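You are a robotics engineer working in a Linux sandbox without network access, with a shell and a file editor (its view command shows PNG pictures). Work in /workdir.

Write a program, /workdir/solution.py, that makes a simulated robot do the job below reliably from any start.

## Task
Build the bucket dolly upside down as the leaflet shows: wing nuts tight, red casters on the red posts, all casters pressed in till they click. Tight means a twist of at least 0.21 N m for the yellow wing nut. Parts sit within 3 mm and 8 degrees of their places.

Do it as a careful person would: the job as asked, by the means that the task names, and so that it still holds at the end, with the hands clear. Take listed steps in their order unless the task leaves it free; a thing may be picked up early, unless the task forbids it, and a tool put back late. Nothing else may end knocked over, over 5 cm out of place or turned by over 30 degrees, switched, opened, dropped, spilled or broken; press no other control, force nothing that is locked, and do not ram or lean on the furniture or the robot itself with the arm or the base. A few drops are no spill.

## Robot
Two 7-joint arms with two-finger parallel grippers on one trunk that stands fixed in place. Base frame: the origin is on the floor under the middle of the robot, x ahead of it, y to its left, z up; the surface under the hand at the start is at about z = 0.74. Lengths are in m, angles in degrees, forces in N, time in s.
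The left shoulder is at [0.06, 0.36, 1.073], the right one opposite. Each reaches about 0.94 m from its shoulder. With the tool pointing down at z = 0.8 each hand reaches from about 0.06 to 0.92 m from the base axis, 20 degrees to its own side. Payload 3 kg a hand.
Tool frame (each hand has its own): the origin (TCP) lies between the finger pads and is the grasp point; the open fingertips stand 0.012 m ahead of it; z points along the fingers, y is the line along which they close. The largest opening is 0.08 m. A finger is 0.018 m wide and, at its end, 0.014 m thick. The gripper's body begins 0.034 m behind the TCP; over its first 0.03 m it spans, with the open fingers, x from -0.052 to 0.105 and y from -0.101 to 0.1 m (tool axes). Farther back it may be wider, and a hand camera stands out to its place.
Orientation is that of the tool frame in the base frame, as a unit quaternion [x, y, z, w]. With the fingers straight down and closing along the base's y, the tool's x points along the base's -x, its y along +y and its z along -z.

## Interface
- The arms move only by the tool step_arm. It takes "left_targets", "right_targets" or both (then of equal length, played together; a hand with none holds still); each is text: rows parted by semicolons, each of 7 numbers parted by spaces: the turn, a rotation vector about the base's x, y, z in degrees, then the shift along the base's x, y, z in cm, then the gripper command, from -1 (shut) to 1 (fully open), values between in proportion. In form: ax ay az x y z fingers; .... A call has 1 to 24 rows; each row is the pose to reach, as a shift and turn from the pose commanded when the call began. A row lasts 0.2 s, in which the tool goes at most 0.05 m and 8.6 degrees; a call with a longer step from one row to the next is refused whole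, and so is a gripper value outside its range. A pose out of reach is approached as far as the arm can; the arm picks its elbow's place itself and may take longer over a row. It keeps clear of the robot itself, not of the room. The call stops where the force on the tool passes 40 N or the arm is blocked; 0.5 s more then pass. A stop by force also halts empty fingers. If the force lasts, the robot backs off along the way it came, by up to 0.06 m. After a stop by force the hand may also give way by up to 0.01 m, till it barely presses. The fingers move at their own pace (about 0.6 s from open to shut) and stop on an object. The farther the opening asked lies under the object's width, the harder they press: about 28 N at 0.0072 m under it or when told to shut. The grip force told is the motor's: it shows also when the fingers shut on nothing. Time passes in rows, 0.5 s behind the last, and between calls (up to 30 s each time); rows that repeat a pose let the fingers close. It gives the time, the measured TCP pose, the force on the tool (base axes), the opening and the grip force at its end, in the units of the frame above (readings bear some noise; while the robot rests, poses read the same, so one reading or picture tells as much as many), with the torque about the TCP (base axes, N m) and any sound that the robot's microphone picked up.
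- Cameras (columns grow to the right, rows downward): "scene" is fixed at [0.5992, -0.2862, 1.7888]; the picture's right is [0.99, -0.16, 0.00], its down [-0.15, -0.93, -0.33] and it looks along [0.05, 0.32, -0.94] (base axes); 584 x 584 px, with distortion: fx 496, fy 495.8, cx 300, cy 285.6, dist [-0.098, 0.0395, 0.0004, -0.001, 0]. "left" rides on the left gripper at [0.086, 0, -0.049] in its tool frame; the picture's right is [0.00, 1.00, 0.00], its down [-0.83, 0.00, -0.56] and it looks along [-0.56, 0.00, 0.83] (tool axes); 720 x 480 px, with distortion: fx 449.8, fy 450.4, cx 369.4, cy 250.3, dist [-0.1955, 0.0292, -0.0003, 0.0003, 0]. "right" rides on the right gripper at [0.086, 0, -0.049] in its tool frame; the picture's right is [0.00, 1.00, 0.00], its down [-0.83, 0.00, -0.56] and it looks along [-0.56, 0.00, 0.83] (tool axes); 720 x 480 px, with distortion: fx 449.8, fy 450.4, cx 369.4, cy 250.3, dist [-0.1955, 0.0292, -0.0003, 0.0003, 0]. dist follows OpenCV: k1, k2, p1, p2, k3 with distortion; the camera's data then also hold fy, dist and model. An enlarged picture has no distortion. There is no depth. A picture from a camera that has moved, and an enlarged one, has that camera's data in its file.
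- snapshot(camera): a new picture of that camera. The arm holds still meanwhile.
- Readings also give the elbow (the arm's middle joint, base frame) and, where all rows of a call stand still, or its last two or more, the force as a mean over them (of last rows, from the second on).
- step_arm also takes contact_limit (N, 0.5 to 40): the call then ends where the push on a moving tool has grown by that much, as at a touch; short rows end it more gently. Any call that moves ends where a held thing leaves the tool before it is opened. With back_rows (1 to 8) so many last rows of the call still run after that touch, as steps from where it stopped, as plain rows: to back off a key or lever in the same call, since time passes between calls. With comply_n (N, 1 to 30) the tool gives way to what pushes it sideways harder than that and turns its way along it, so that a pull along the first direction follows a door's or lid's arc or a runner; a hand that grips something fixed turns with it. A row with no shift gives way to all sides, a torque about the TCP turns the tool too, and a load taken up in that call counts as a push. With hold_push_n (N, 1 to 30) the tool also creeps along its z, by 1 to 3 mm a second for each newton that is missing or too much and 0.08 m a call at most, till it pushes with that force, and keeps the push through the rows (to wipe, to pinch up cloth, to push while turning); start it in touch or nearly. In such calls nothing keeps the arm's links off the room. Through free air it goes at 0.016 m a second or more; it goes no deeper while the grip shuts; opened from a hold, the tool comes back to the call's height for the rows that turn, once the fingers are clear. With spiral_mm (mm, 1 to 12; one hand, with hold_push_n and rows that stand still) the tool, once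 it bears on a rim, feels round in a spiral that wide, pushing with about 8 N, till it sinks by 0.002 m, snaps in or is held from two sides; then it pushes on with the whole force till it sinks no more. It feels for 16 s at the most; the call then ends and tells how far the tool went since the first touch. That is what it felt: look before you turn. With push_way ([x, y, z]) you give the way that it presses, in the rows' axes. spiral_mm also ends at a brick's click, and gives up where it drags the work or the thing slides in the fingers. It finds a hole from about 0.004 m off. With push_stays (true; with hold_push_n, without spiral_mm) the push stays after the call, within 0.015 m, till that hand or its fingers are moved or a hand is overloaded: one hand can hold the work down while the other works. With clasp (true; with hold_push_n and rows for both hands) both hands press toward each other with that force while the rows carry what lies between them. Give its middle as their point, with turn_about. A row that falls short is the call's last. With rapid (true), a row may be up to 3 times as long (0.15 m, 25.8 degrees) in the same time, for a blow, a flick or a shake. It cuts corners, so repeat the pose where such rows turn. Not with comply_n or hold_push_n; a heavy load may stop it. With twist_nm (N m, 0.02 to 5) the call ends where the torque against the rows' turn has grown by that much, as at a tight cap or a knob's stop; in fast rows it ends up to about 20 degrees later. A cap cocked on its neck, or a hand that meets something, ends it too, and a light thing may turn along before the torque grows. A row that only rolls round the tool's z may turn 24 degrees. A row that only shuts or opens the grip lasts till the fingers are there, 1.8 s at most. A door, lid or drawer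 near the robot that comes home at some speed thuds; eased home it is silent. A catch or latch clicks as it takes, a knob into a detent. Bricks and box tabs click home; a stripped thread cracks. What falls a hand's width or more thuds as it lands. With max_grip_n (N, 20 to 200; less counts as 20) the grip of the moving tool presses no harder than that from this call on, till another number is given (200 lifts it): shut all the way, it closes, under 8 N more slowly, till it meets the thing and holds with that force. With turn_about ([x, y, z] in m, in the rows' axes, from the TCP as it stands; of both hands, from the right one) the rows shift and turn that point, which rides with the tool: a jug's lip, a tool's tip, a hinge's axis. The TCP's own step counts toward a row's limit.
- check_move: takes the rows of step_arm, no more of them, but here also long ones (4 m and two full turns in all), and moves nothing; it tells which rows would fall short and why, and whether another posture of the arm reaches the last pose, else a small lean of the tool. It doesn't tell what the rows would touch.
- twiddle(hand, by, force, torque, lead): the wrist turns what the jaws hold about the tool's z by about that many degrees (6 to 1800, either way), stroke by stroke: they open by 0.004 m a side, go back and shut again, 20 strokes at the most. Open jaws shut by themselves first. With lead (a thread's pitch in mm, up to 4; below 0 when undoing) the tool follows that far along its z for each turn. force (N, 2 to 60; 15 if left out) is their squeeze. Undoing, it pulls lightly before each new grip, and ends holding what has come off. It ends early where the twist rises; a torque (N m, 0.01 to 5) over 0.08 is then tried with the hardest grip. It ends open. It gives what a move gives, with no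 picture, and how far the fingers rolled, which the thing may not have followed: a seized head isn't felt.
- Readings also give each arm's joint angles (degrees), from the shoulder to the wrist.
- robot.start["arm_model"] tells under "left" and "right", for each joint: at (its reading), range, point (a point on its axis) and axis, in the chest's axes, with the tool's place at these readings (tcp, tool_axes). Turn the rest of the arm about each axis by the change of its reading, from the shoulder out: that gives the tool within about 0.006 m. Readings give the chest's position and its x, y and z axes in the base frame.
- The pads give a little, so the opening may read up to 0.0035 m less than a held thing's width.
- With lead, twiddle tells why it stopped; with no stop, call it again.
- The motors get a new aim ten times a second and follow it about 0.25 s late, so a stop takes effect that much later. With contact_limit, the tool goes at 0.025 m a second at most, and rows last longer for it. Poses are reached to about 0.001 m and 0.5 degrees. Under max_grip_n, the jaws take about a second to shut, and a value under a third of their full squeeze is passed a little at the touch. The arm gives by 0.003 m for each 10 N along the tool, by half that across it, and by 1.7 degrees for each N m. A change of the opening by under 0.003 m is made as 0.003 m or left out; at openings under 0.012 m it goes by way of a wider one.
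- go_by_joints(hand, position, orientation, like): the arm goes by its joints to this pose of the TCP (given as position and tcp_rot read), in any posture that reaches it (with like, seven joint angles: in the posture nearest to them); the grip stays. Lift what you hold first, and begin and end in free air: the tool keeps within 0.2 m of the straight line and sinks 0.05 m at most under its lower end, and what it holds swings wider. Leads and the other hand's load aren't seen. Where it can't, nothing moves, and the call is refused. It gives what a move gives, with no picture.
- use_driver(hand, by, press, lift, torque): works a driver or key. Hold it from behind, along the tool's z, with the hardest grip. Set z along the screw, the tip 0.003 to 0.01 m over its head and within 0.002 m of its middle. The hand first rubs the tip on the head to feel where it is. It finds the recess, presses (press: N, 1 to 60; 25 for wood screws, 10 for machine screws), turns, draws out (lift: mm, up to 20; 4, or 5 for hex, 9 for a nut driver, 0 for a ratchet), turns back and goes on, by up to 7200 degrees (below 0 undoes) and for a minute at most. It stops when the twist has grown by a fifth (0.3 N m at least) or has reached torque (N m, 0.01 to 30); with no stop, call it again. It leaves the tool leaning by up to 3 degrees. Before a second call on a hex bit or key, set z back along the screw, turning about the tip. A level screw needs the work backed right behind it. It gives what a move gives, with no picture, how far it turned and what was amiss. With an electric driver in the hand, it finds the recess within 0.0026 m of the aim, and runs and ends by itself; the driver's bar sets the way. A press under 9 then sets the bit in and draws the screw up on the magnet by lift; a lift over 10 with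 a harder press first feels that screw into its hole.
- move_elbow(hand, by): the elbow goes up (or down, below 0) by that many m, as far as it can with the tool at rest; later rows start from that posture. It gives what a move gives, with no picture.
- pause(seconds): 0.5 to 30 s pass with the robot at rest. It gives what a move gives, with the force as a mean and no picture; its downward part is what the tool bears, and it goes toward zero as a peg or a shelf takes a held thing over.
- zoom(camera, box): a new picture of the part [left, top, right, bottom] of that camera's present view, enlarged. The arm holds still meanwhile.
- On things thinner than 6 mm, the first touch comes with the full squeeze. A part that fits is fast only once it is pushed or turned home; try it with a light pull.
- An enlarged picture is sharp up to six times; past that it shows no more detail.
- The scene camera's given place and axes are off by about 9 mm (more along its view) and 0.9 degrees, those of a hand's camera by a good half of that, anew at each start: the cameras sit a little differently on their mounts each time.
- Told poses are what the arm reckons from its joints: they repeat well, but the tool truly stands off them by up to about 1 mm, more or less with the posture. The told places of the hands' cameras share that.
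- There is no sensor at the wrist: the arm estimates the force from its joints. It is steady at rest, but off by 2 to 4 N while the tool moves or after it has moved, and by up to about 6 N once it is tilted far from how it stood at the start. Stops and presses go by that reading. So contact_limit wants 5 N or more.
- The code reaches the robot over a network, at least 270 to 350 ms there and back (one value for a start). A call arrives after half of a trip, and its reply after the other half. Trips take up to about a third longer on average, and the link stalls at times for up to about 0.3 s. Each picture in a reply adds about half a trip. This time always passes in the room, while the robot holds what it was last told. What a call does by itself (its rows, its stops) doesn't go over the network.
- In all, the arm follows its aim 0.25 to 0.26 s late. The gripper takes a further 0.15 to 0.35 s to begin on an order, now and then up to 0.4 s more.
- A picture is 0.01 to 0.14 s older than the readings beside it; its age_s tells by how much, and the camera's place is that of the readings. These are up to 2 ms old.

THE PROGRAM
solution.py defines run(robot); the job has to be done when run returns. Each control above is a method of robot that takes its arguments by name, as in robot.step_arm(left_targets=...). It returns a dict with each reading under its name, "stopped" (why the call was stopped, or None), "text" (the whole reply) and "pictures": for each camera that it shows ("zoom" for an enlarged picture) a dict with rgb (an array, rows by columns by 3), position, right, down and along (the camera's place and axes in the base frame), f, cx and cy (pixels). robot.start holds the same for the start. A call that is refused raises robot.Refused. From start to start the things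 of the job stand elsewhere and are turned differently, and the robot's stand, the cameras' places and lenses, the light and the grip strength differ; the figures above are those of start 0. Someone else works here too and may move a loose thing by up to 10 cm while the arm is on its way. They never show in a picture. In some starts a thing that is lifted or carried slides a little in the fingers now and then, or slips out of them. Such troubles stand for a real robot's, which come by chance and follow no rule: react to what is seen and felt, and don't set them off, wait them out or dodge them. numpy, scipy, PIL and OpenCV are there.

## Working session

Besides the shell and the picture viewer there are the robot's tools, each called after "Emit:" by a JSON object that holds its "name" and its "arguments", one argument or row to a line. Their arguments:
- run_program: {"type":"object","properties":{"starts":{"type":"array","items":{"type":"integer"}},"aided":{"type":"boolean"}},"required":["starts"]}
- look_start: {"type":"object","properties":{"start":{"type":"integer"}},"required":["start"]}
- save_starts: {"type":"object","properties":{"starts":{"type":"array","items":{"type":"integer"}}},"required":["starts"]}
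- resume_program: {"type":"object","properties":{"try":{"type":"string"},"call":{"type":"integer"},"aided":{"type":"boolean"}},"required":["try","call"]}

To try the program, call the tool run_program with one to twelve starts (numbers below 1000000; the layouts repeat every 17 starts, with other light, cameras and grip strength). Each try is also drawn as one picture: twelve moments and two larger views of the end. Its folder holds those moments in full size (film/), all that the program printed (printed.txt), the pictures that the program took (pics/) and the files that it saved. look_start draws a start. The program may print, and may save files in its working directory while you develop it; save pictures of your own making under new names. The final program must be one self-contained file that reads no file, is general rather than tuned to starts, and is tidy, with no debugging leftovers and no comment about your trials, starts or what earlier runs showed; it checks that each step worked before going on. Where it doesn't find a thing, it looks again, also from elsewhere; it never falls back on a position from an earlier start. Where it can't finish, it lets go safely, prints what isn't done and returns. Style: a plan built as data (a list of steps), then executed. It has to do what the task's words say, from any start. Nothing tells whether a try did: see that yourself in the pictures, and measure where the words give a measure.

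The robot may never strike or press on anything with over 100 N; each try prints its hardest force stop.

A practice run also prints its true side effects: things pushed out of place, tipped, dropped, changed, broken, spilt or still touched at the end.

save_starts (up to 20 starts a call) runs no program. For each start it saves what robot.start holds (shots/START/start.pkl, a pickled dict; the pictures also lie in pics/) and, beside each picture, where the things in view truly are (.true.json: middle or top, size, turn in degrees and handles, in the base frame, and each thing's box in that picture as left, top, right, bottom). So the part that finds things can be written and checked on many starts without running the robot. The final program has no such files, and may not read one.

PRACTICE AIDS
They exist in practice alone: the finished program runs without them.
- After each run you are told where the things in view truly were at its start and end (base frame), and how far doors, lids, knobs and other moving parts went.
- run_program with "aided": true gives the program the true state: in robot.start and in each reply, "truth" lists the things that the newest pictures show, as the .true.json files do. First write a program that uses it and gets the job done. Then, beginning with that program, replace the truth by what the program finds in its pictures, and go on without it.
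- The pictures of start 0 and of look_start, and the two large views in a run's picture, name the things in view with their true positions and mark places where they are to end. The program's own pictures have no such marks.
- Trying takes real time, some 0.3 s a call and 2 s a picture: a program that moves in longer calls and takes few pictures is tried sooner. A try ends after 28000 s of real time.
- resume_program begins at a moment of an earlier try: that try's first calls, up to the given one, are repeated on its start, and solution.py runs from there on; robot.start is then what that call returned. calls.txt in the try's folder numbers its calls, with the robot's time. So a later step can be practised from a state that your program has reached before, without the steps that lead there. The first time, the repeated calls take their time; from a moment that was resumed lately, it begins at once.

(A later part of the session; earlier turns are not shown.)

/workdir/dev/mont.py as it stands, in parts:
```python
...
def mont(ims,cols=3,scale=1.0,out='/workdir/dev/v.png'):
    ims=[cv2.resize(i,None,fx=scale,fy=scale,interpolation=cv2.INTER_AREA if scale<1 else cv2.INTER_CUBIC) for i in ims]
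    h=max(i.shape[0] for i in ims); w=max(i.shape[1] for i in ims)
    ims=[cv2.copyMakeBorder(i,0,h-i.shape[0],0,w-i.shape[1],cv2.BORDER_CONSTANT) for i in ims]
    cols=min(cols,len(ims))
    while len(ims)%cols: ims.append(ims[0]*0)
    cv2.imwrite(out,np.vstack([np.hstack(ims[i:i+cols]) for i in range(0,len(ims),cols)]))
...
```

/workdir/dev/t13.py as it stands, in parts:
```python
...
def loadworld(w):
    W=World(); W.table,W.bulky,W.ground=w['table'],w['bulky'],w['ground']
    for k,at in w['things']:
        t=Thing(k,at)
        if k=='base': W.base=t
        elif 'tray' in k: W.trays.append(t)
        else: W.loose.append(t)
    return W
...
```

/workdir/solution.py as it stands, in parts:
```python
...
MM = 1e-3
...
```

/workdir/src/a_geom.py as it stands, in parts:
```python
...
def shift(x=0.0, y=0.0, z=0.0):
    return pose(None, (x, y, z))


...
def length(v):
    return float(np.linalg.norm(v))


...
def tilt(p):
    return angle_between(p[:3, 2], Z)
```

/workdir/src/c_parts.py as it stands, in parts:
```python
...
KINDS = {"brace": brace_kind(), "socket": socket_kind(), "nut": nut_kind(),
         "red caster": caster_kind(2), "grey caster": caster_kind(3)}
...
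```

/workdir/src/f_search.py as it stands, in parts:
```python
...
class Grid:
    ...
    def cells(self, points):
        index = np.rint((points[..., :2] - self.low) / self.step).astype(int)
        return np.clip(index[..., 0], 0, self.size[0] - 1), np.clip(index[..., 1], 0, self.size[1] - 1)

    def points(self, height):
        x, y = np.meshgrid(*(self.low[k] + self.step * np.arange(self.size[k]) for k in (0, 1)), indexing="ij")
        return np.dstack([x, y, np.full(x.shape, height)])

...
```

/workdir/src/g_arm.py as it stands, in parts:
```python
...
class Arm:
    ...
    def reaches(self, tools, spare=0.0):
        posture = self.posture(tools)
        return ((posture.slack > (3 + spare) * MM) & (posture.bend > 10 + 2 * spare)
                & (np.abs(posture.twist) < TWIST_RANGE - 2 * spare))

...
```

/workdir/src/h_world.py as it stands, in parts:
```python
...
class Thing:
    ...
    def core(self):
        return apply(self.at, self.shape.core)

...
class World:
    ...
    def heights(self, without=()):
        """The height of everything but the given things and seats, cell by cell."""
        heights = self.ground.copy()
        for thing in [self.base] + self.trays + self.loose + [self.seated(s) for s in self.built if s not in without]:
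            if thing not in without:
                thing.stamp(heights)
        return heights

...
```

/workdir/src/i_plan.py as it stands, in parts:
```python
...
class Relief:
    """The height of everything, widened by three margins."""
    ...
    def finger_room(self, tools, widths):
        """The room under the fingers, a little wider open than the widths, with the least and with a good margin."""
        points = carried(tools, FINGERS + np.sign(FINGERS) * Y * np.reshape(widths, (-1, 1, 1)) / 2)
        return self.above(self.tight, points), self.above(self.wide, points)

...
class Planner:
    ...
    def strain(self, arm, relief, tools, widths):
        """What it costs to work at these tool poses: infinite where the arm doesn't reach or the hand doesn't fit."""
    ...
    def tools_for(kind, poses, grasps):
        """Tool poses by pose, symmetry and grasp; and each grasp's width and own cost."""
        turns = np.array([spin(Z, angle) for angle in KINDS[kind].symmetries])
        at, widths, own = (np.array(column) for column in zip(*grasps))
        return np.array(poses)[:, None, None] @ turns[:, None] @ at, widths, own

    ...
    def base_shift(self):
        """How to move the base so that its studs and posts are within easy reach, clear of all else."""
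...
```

View /workdir/start0/pics/000_scene.png

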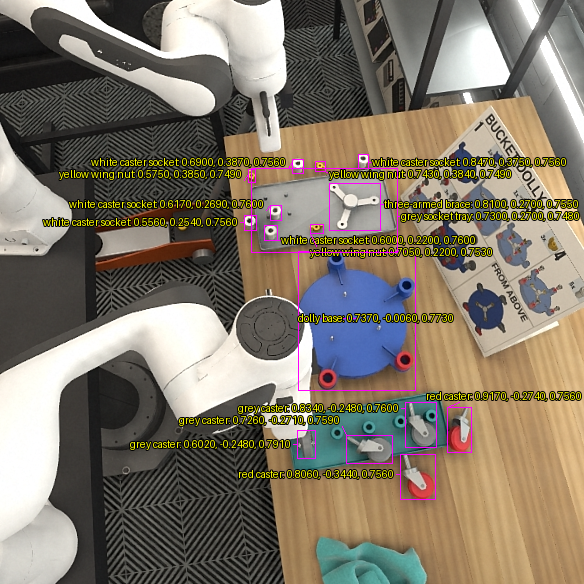

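```bash
cd /workdir/dev; export OMP_NUM_THREADS=1; cat > t14.py <<'E'
from t13 import *
for s in sys.argv[1:]:
    W=loadworld(pickle.load(open(f'/workdir/dev/world{s}.pkl','rb'))); arms=[Arm(Fake,'left'),Arm(Fake,'right')]
    P=Planner(W,arms); m=P.base_shift()
    if m is not None: W.base.at=shift(*m)@W.base.at
    print('start',s,m)
    for th in W.loose:
        rel=Relief(W.heights([th])); tools,w,own=P.tools_for(th.kind,[th.at],KINDS[th.kind].grasps)
        c=[P.strain(a,rel,tools,w) for a in arms]; n=[np.isfinite(x).sum() for x in c]
        a=arms[int(th.core[1]<0)]; T=tools.reshape(-1,4,4); w=np.broadcast_to(w,tools.shape[:-2]).ravel(); ok=-T[:,2,2]>.47
        r=ok&a.reaches(T); r2=r&a.reaches(T@shift(z=-STAND_OFF))&a.reaches(shift(z=.045)@T); f=r2&(rel.finger_room(T,w)[0]>MM)
        if th.kind.endswith('caster') or sum(n)<5: print(f"  {th.kind:11} {th.core.round(3)} r {length((th.core-a.shoulder)[:2]):.3f} tilt {tilt(th.at):.0f} axle-z {th.at[2,1]:.2f} feas {n} lean-ok {ok.sum()} reach {r.sum()} {r2.sum()} fingers {f.sum()} best {min(x.min() for x in c):.1f}")
E
python t14.py 2 5 7 8 10 14
python - <<'E'
import json,glob,numpy as np
for s in range(17):
    f=glob.glob(f'/workdir/shots/{s}/pics/*scene*.true.json')[0]; T=json.load(open(f))
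    T=T if isinstance(T,list) else T.get('things',T)
    o=[]
    for t in T:
        if t['name'].endswith('caster') :
            c=np.array(t.get('centre',t.get('middle'))); r=min(np.hypot(c[0]-.06,c[1]-y) for y in(.36,-.36)); o.append(f"{t['name'][0]}{r:.2f}/{t.get('tilt')}")
    print(s,o)
E
```

```text
start 2 [-0.095 -0.05   0.   ]
  red caster  [ 0.953 -0.307  0.759] r 0.895 tilt 100 axle-z 0.93 feas [np.int64(0), np.int64(0)] lean-ok 130 reach 0 0 fingers 0 best inf
  red caster  [ 0.718 -0.414  0.762] r 0.660 tilt 82 axle-z 0.99 feas [np.int64(0), np.int64(11)] lean-ok 148 reach 97 91 fingers 37 best 0.3
  grey caster [ 0.822 -0.387  0.76 ] r 0.762 tilt 95 axle-z 0.99 feas [np.int64(0), np.int64(3)] lean-ok 142 reach 58 54 fingers 6 best 0.5
  grey caster [ 0.648 -0.347  0.81 ] r 0.588 tilt 0 axle-z 0.00 feas [np.int64(0), np.int64(34)] lean-ok 134 reach 84 64 fingers 45 best 0.1
  grey caster [ 0.745 -0.364  0.76 ] r 0.685 tilt 89 axle-z 1.00 feas [np.int64(0), np.int64(0)] lean-ok 148 reach 83 68 fingers 0 best inf
start 5 [-0.045 -0.01   0.   ]
  red caster  [ 0.691 -0.428  0.756] r 0.635 tilt 88 axle-z 1.00 feas [np.int64(0), np.int64(0)] lean-ok 146 reach 88 71 fingers 6 best inf
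  red caster  [ 0.904 -0.34   0.757] r 0.844 tilt 91 axle-z 0.97 feas [np.int64(0), np.int64(0)] lean-ok 146 reach 9 9 fingers 0 best inf
  grey caster [ 0.601 -0.349  0.81 ] r 0.542 tilt 0 axle-z -0.00 feas [np.int64(4), np.int64(43)] lean-ok 134 reach 91 79 fingers 55 best 0.1
  grey caster [ 0.827 -0.316  0.761] r 0.768 tilt 90 axle-z 1.00 feas [np.int64(0), np.int64(6)] lean-ok 146 reach 64 64 fingers 8 best 0.1
  grey caster [ 0.836 -0.419  0.755] r 0.779 tilt 98 axle-z 0.95 feas [np.int64(0), np.int64(0)] lean-ok 136 reach 58 55 fingers 0 best inf
start 7 [-0.095  0.03   0.   ]
  red caster  [ 0.934 -0.369  0.755] r 0.874 tilt 118 axle-z 0.88 feas [np.int64(0), np.int64(2)] lean-ok 104 reach 9 9 fingers 9 best 2.1
  red caster  [ 0.721 -0.365  0.757] r 0.661 tilt 79 axle-z 0.95 feas [np.int64(0), np.int64(3)] lean-ok 142 reach 81 78 fingers 13 best 1.2
  grey caster [ 0.861 -0.252  0.762] r 0.808 tilt 87 axle-z 1.00 feas [np.int64(0), np.int64(0)] lean-ok 146 reach 39 36 fingers 0 best inf
  grey caster [ 0.655 -0.298  0.81 ] r 0.598 tilt 0 axle-z 0.00 feas [np.int64(6), np.int64(30)] lean-ok 134 reach 85 62 fingers 37 best 1.4
  grey caster [ 0.69  -0.265  0.77 ] r 0.637 tilt 114 axle-z 0.02 feas [np.int64(0), np.int64(17)] lean-ok 66 reach 44 41 fingers 31 best 0.3
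start 8 [-0.1   0.05  0.  ]
  nut         [0.755 0.27  0.75 ] r 0.701 tilt 0 axle-z -0.00 feas [np.int64(0), np.int64(0)] lean-ok 264 reach 156 148 fingers 4 best inf
  red caster  [ 0.831 -0.126  0.761] r 0.806 tilt 90 axle-z 0.98 feas [np.int64(0), np.int64(5)] lean-ok 146 reach 45 42 fingers 20 best 1.1
  red caster  [ 0.75  -0.209  0.759] r 0.707 tilt 90 axle-z 1.00 feas [np.int64(0), np.int64(0)] lean-ok 148 reach 71 67 fingers 0 best inf
  grey caster [ 0.845 -0.201  0.81 ] r 0.801 tilt 0 axle-z 0.00 feas [np.int64(0), np.int64(13)] lean-ok 134 reach 40 40 fingers 26 best 0.6
  grey caster [ 0.652 -0.201  0.81 ] r 0.613 tilt 0 axle-z 0.01 feas [np.int64(28), np.int64(32)] lean-ok 134 reach 78 52 fingers 35 best 0.1
  grey caster [ 0.82  -0.275  0.757] r 0.765 tilt 89 axle-z 1.00 feas [np.int64(0), np.int64(4)] lean-ok 146 reach 60 58 fingers 11 best 0.4
start 10 [-0.045 -0.01   0.   ]
  red caster  [ 0.903 -0.414  0.756] r 0.845 tilt 85 axle-z 0.99 feas [np.int64(0), np.int64(0)] lean-ok 144 reach 22 20 fingers 2 best inf
  red caster  [ 0.649 -0.422  0.758] r 0.592 tilt 91 axle-z 1.00 feas [np.int64(0), np.int64(2)] lean-ok 148 reach 98 89 fingers 4 best 3.6
  grey caster [ 0.602 -0.4    0.81 ] r 0.543 tilt 0 axle-z 0.00 feas [np.int64(0), np.int64(48)] lean-ok 132 reach 92 82 fingers 55 best 0.1
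  grey caster [ 0.791 -0.474  0.757] r 0.740 tilt 90 axle-z 1.00 feas [np.int64(0), np.int64(0)] lean-ok 148 reach 64 57 fingers 0 best inf
  grey caster [ 0.82  -0.345  0.767] r 0.760 tilt 79 axle-z 0.98 feas [np.int64(0), np.int64(14)] lean-ok 142 reach 77 72 fingers 29 best 0.5
start 14 [-0.11 -0.06  0.  ]
  red caster  [ 0.835 -0.287  0.767] r 0.778 tilt 91 axle-z 1.00 feas [np.int64(0), np.int64(8)] lean-ok 144 reach 66 66 fingers 53 best 0.2
  red caster  [ 0.832 -0.376  0.77 ] r 0.773 tilt 96 axle-z 0.01 feas [np.int64(0), np.int64(0)] lean-ok 62 reach 33 33 fingers 4 best inf
  grey caster [ 0.652 -0.351  0.81 ] r 0.592 tilt 0 axle-z -0.00 feas [np.int64(0), np.int64(39)] lean-ok 134 reach 86 63 fingers 52 best 0.1
  grey caster [ 0.833 -0.418  0.76 ] r 0.776 tilt 98 axle-z 0.93 feas [np.int64(0), np.int64(4)] lean-ok 136 reach 57 54 fingers 7 best 1.0
  grey caster [ 0.957 -0.286  0.757] r 0.900 tilt 84 axle-z 0.94 feas [np.int64(0), np.int64(0)] lean-ok 140 reach 5 3 fingers 0 best inf
0 ['g0.55/0', 'r0.75/90', 'g0.67/85', 'g0.78/90', 'r0.86/81']
1 ['g0.55/0', 'r0.65/79', 'g0.67/0', 'g0.74/0', 'r0.80/0']
2 ['g0.59/0', 'r0.67/81', 'g0.67/90', 'g0.78/93', 'r0.89/99']
3 ['g0.54/0', 'r0.76/90', 'g0.67/90', 'g0.73/0', 'r0.80/0']
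4 ['g0.54/0', 'r0.61/0', 'g0.72/90', 'g0.75/91', 'r0.86/90']
5 ['g0.54/0', 'r0.61/90', 'g0.76/99', 'g0.77/90', 'r0.84/91']
6 ['g0.55/0', 'r0.61/0', 'g0.68/90', 'g0.74/87', 'r0.82/101']
7 ['g0.60/0', 'r0.67/79', 'g0.65/107', 'g0.81/87', 'r0.87/118']
8 ['g0.61/0', 'r0.69/90', 'g0.75/90', 'g0.80/0', 'r0.83/90']
9 ['g0.54/0', 'r0.61/83', 'g0.71/89', 'g0.80/101', 'r0.82/90']
10 ['g0.54/0', 'r0.61/90', 'g0.76/90', 'g0.76/79', 'r0.86/85']
11 ['g0.54/0', 'r0.62/87', 'g0.69/81', 'g0.76/88', 'r0.83/90']
12 ['g0.54/0', 'r0.69/82', 'g0.77/90', 'g0.85/100', 'r0.80/82']
13 ['g0.55/0', 'r0.60/93', 'g0.70/84', 'g0.74/0', 'r0.80/0']
14 ['g0.59/0', 'r0.75/98', 'g0.76/99', 'g0.89/84', 'r0.79/90']
15 ['g0.55/0', 'r0.62/0', 'g0.70/87', 'g0.74/0', 'r0.84/102']
16 ['g0.55/0', 'r0.64/90', 'g0.62/91', 'g0.74/0', 'r0.82/95']
```

```bash
cd /workdir/dev; export OMP_NUM_THREADS=1; cat > t15.py <<'E'
from t13 import *
ims=[]
for s in (2,5,7,8,10,14):
    W=loadworld(pickle.load(open(f'/workdir/dev/world{s}.pkl','rb'))); h=W.heights()
    y0=W.base.core[1]; a,b=ROOM.cells(np.array([[.55,y0-.42],[1.02,y0-.08]]))
    im=cv2.applyColorMap(np.uint8(np.clip((h-.74)/.1,0,1)**.7*255),cv2.COLORMAP_TURBO)
    r=np.linalg.norm(ROOM.points(0)[...,:2]-[.06,-.36],axis=2); im[(abs(r-.8)<.0012)|(abs(r-.887)<.0012)]=255
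    im=np.ascontiguousarray(im[a[0]:a[1],b[0]:b[1]][::-1,::-1]); im=cv2.resize(im,None,fx=2.6,fy=2.6,interpolation=cv2.INTER_NEAREST); cv2.putText(im,str(s),(5,25),0,1,(255,255,255),2); ims.append(im)
mont(ims,3)
E
python t15.py; cat mont.py
```

```text
import sys,cv2,numpy as np
def mont(ims,cols=3,scale=1.0,out='/workdir/dev/v.png'):
    ims=[cv2.resize(i,None,fx=scale,fy=scale,interpolation=cv2.INTER_AREA if scale<1 else cv2.INTER_CUBIC) for i in ims]
    h=max(i.shape[0] for i in ims); w=max(i.shape[1] for i in ims)
    ims=[cv2.copyMakeBorder(i,0,h-i.shape[0],0,w-i.shape[1],cv2.BORDER_CONSTANT) for i in ims]
    cols=min(cols,len(ims))
    while len(ims)%cols: ims.append(ims[0]*0)
    cv2.imwrite(out,np.vstack([np.hstack(ims[i:i+cols]) for i in range(0,len(ims),cols)]))
if __name__=='__main__':
    ims=[]
    for f in sys.argv[3:]:
        im=cv2.imread(f); cv2.putText(im,f.split('/')[-1][:-4],(4,20),0,.7,(0,255,255),2); ims.append(im)
    mont(ims,int(sys.argv[1]),float(sys.argv[2]))
```

View /workdir/dev/v.png

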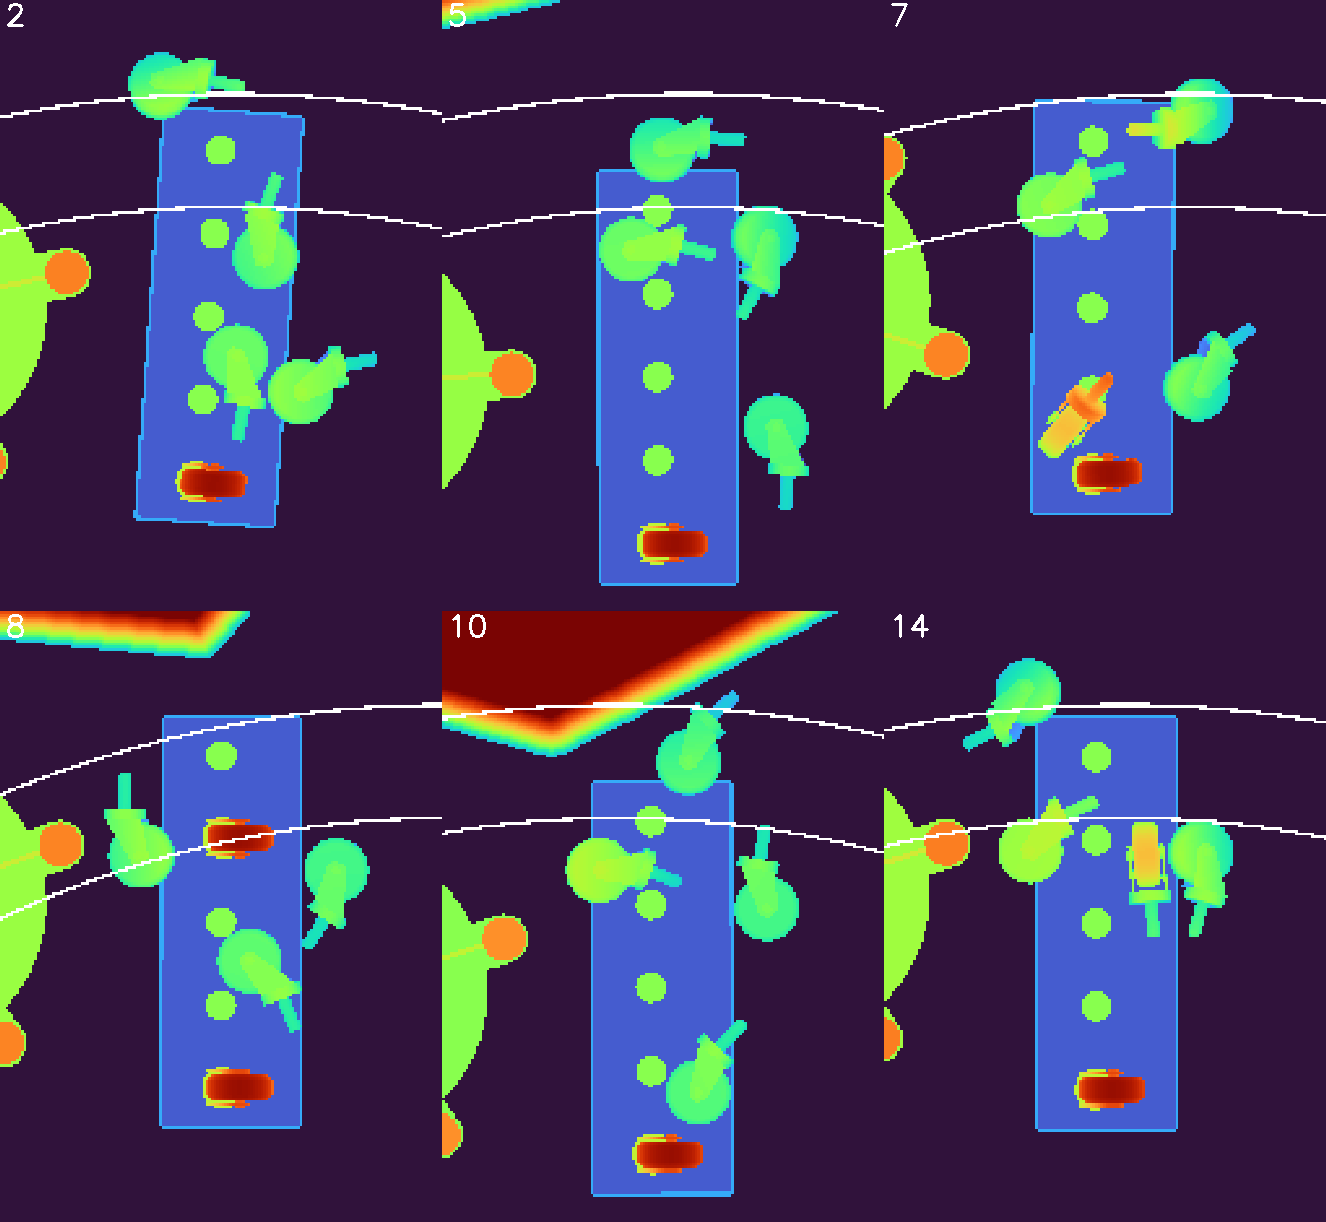

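```bash
cd /workdir/dev; cat e8.py | head -70; echo ------; cat t10.py; python - <<'E'
import json,glob,numpy as np
o=[]
for s in range(17):
    f=glob.glob(f'/workdir/shots/{s}/pics/*scene*.true.json')[0]; T=json.load(open(f))
    T=T if isinstance(T,list) else T.get('things',T)
    o+=[(s,*np.round(t['centre'],3).tolist(),t['yaw']) for t in T if 'dolly' in t['name']]
print(o)
E
```

```text
def run(robot):
    st,L,R=setup(robot); S=SHAPES
    L.cam.mount=small_motion(np.array([0.0031,-0.0032,-0.0016,-0.0022,0.0055,0.007]))
    B=pose(turn(Z,-93.5),[.6738,-.0446,.7395]); stud=B@STUDS[2]
    w=lambda mm: mm/40-1
    def see(name,near):
        st.update(robot.zoom(camera='scene',box=[150,100,550,500]))
        n=sorted(things(st,name),key=lambda t:length(np.array(t['centre'])[:2]-near[:2]))[0]; b=things(st,'dolly')[0]
        log('     ',n['centre'],n['tilt'],n['foot_top_z'],'base',b['centre'],b['yaw'],b['tilt'])
    L.grip(w(37)); L.rel([0,0,.1])
    P=pose(None,[.613,.168,.744])
    L.move(pose(tool(0),P[:3,3]+[0,0,.16]));L.move(pose(tool(0),P[:3,3]+[0,0,.09]),g=w(40))
    v=L.look('s0',[200,130,540,360]); P=fit(S['socket'],P,[v],[3,2,1,.7],spread(.02,(5,5,.5))); log('socket',desc(P),match_quality(S['socket'],P,[v]))
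    L.move(pose(tool(0),P[:3,3]+[0,0,.038])); L.grip(-1); G=inverse(L.pose)@P; L.rel([0,0,.1])
    post=B@POSTS[3]; log(post[:3,3]); T=pose(L.pose[:3,:3],post[:3,3]+[0,0,POST_TOP+.006+.038]); L.move(shift(0,0,.03)@T); L.move(T)
    v=L.look('s1',[130,160,610,480]); P=fit(S['socket'],L.pose@G,[v],[3,2,1,.7],spread((3,3,.1),2)); B2=fit(S['base'],B,[v],[3,2,1.5,1],spread((.01,.01,1),(3,3,.2)))
    e=(B2@POSTS[3])[:3,3]+[0,0,POST_TOP+.002]-P[:3,3]
    log('held',desc(P),match_quality(S['socket'],P,[v]),'G',desc(inverse(L.pose)@P),'base',desc(B2),'err',e*1000); L.rel(e)
    L.rel([0,0,-.03],step=.003,contact_limit=6); see('socket',post[:3,3])
    for k in range(8):
        L.rel([0,0,-.002]); see('socket',post[:3,3])
        if st['left_ft_force'][2]>20: break
    L.look('s2',[130,160,610,480]); L.grip(w(40)); L.rel([0,0,.1]); see('socket',post[:3,3])
    L.move(pose(tool(),[.45,.45,1.05]))
    vs=[]; c=B[:3,3]+[0,0,.05]
    for i,(yaw,pitch,d) in enumerate([(0,0,.3),(70,0,.3),(40,25,.33),(130,0,.3)]):
        R.aim(c,d,yaw,pitch); vs.append(R.look(f'rb{i}'))
    B=fit(S['base'],B,vs,[12,12,10,8,6,4,2,1.5],UPRIGHT,R.cam); log('base',desc(B),match_quality(S['base'],B,vs),six_of(R.cam.mount).round(5).tolist())
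    P=pose(turn(Z,-93),[.603,-.295,.774])@shift(-.011)
    Rc=tool(-93+180); R.move(pose(Rc,P[:3,3]+[0,0,.2]),g=w(50)); R.move(pose(Rc,P[:3,3]+[0,0,.11]))
    v=R.look('c0'); C=S['grey caster']; P=fit(C,P,[v],[3,2,1,.7],spread((1,1,5),(5,5,.5))); log('caster',desc(P),match_quality(C,P,[v]))
    R.move(pose(tool(heading(P[:3,0])+180),apply(P,[.008,0,.036]))); R.grip(-1); G=inverse(R.pose)@P; R.rel([0,0,.12])
    post=B@POSTS[3]; goal=pose(turn(Z,-90),post[:3,3]+[0,0,POST_TOP+.007+STEM+.006]); T=goal@inverse(G); R.move(shift(0,0,.03)@T); R.move(T)
    v=R.look('c1'); P=fit(C,R.pose@G,[v],[3,2,1,.7],spread(3,2)); B2=fit(S['base'],B,[v],[3,2,1.5,1],spread((.01,.01,1),(3,3,.2)))
    e=(B2@POSTS[3])[:3,3]+[0,0,POST_TOP+.007+.002]-apply(P,[0,0,-STEM])
    log('held',desc(P),match_quality(C,P,[v]),'G',desc(inverse(R.pose)@P),'base',desc(B2),'err',e*1000); R.rel(e)
    R.rel([0,0,-.033],step=.003,contact_limit=6); see('grey caster',post[:3,3])
    for k in range(12):
        R.rel([0,0,-.002]); see('grey caster',post[:3,3])
        if st['right_ft_force'][2]>32: break
    R.look('c2')
------
from common import *
cal=pickle.load(open('/workdir/dev/cal014.pkl','rb')); ims=[]
UP=[(np.eye(3),360)]
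for s in (2,5,7,8,10,14):
    D=dataset(f'/workdir/runs/014_start{s}'); S=SHAPES['base']; full=D.v['full']; t=time.time()
    for h in 'lr': D.cams[h].mount=cal[s][h]
    D.cams['s'].shake=spread(.02,.1)
    cs=candidates(full,S,UP,.74,np.array([.75,0,.74]),.5,lambda p:True,4)
    r=[fit(S,c,[full],[10,8,6,4,3,3],UPRIGHT) for c in cs]; q=[likeness(S,c,full) for c in r]; b=r[np.argmax(q)]
    print(s,np.round(q,2),desc(b),'true',desc(cal[s]['B']),round(time.time()-t,1))
    cam=D.cams['s']; cam.mount=inverse(full.told)@cal[s]['B']@inverse(b)@full.told
    fit(S,cal[s]['B'],[D.v['tm']],[8,6,5,4,3,3,2,2,1.5,1.5],FIXED,calibrate=cam); print('   ',six_of(cam.mount),likeness(S,cal[s]['B'],D.v['tm'])); cal[s]['s']=cam.mount
    for name,tile,h in(('socket tray','tl','l'),('caster tray','tr','r')):
        T=SHAPES[name]; t=time.time()
        cs=candidates(full,T,UP,.74,np.array([.75,0,.74]),.55,lambda p:(p[...,0]>.62)&(p[...,0]<.9),6)
        r=[fit(T,c,[D.v[tile]],[10,8,6,4,3,3],spread((.02,.02,30),(30,30,.1))) for c in cs]; q=[likeness(T,c,D.v[tile]) for c in r]; b=r[np.argmax(q)]
        print('   ',name,np.round(q,2),desc(b),round(time.time()-t,1))
        if s in(2,8): ims+=[fitsize(overlay(D.v[n],[(T,b)])) for n in(tile,h+'t0',h+'t1')]
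pickle.dump(cal,open('/workdir/dev/cal014.pkl','wb')); mont(ims,3)
[(0, 0.737, -0.006, 0.773, 3.0), (1, 0.686, -0.046, 0.773, -91.0), (2, 0.793, -0.103, 0.773, -96.0), (3, 0.71, -0.149, 0.773, 177.0), (4, 0.715, -0.16, 0.773, -85.0), (5, 0.727, -0.103, 0.773, -178.0), (6, 0.698, -0.057, 0.773, -82.0), (7, 0.775, -0.044, 0.773, 90.0), (8, 0.806, 0.065, 0.773, -88.0), (9, 0.765, -0.087, 0.773, -92.0), (10, 0.739, -0.143, 0.773, -90.0), (11, 0.661, -0.097, 0.773, -179.0), (12, 0.742, -0.144, 0.773, -88.0), (13, 0.788, -0.074, 0.773, 90.0), (14, 0.814, -0.093, 0.773, -91.0), (15, 0.748, -0.021, 0.773, -89.0), (16, 0.754, -0.058, 0.773, -90.0)]
```

```bash
cd /workdir/dev; cat e7.py; echo -----; cat t6.py; echo ----; cat short.sh; ls ../runs
```

```text
def run(robot):
    st,L,R=setup(robot); S=SHAPES
    B=pose(turn(Z,-91.8),[.6731,-.0456,.7395]); stud=B@STUDS[2]
    w=lambda mm: mm/40-1
    def roll(deg,dz,g,pre=[],post=[],rate=22.6,**k):
        n=int(np.ceil(abs(deg)/rate)); L.g=g
        return L.rows([[0,0,0,0,0,0,x] for x in pre]+[[0,0,deg*i/n,0,0,dz*100*i/n,g] for i in range(1,n+1)]+[[0,0,deg,0,0,dz*100,x] for x in post],**k)
    def both():
        r=robot.zoom(camera='scene',box=[200,200,500,500]); st.update(r)
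        n=sorted(things(st,'nut'),key=lambda t:length(np.array(t['centre'])[:2]-stud[:2,3]))[0]; b=things(st,'dolly')[0]
        log('     nut',n['centre'],n['foot_top_z'],'base',b['yaw'],'REL',n['yaw']-b['yaw'],'hand-nut',round(heading(L.pose[:3,0])-n['yaw'],1)); return n,b
    def tz(n=8):
        v=[]
        for i in range(n):
            s=1 if i%2 else -1
            r=robot.step_arm(left_targets=f'0 0 0 0 0 {.03*s} {L.g};'); v.append(r['left_ft_torque'][2])
            if 'crack' in r['text']: log('CRACK')
        log('        Tz',np.round(np.mean(v),3),v)
    roll(90,0,w(37),[w(37)]); L.grip(-1); both()
    L.hold(8,hold_push_n=28); both()
    for j in range(22):
        r=roll(-20 if j<2 else -7,0,-1,rate=4,hold_push_n=28); n,b=both()
        if 'crack' in r['text'] or b['yaw']<-125: break
    tz()
-----
from common import *
out={}
for s in (2,5,7,8,10,14):
    D=dataset(f'/workdir/runs/014_start{s}'); B0=basepose([t for t in D.truth if 'dolly' in t['name']][0]); S=SHAPES['base']; print(s,desc(B0))
    for h in 'lr':
        vs=[D.v[f'{h}b{i}'] for i in range(4)]; t=time.time()
        B=fit(S,B0,vs,CAL,UPRIGHT,calibrate=D.cams[h]); print('  ',h,desc(B),six_of(D.cams[h].mount),[round(float(match_quality(S,B,[v])),2) for v in vs],round(time.time()-t,1))
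    fit(S,B,[D.v['tm']],[25,20,15]+CAL,FIXED,calibrate=D.cams['s']); print('   s',six_of(D.cams['s'].mount),match_quality(S,B,[D.v['tm']]))
    out[s]=dict(B=B,**{k:c.mount for k,c in D.cams.items()})
    print('   ',[(t['name'],t['size'],t['centre'],t['yaw']) for t in D.truth if 'tray' in t['name']])
pickle.dump(out,open('/workdir/dev/cal014.pkl','wb'))
for n in ['lb0','lb1','lb2','lb3','rb0','rb1','rb2','rb3']: m=D.v[n].meta; print(n,m['joints'],np.round(m['model'][2],0),np.round(m['model'][3]-45,0))
----
sed -e 's/stopped in row \([0-9]*\) ([a-z]* hand): /STOP\1 /; s/the force on the tool changed by as much as was asked/force/; s/; the commanded pose now lies on the row.s line, as far along as the tool got//g; s/\["stopped in row[^"]*"/[/; s/yellow wing nut/nut/; s/white caster socket/sock/; s/dolly base/base/; s/step_{}//; s/real=[0-9]* //; s/   truth //' 
002_start13
003_start0
003_start1
003_start11
003_start3
004_start0
005_start1
006_start1
007_start1
008_start1
009_start1
010_start1
011_start1
012_start1
013_start1
014_start10
014_start14
014_start2
014_start5
014_start7
014_start8
015_start3
016_start3
```

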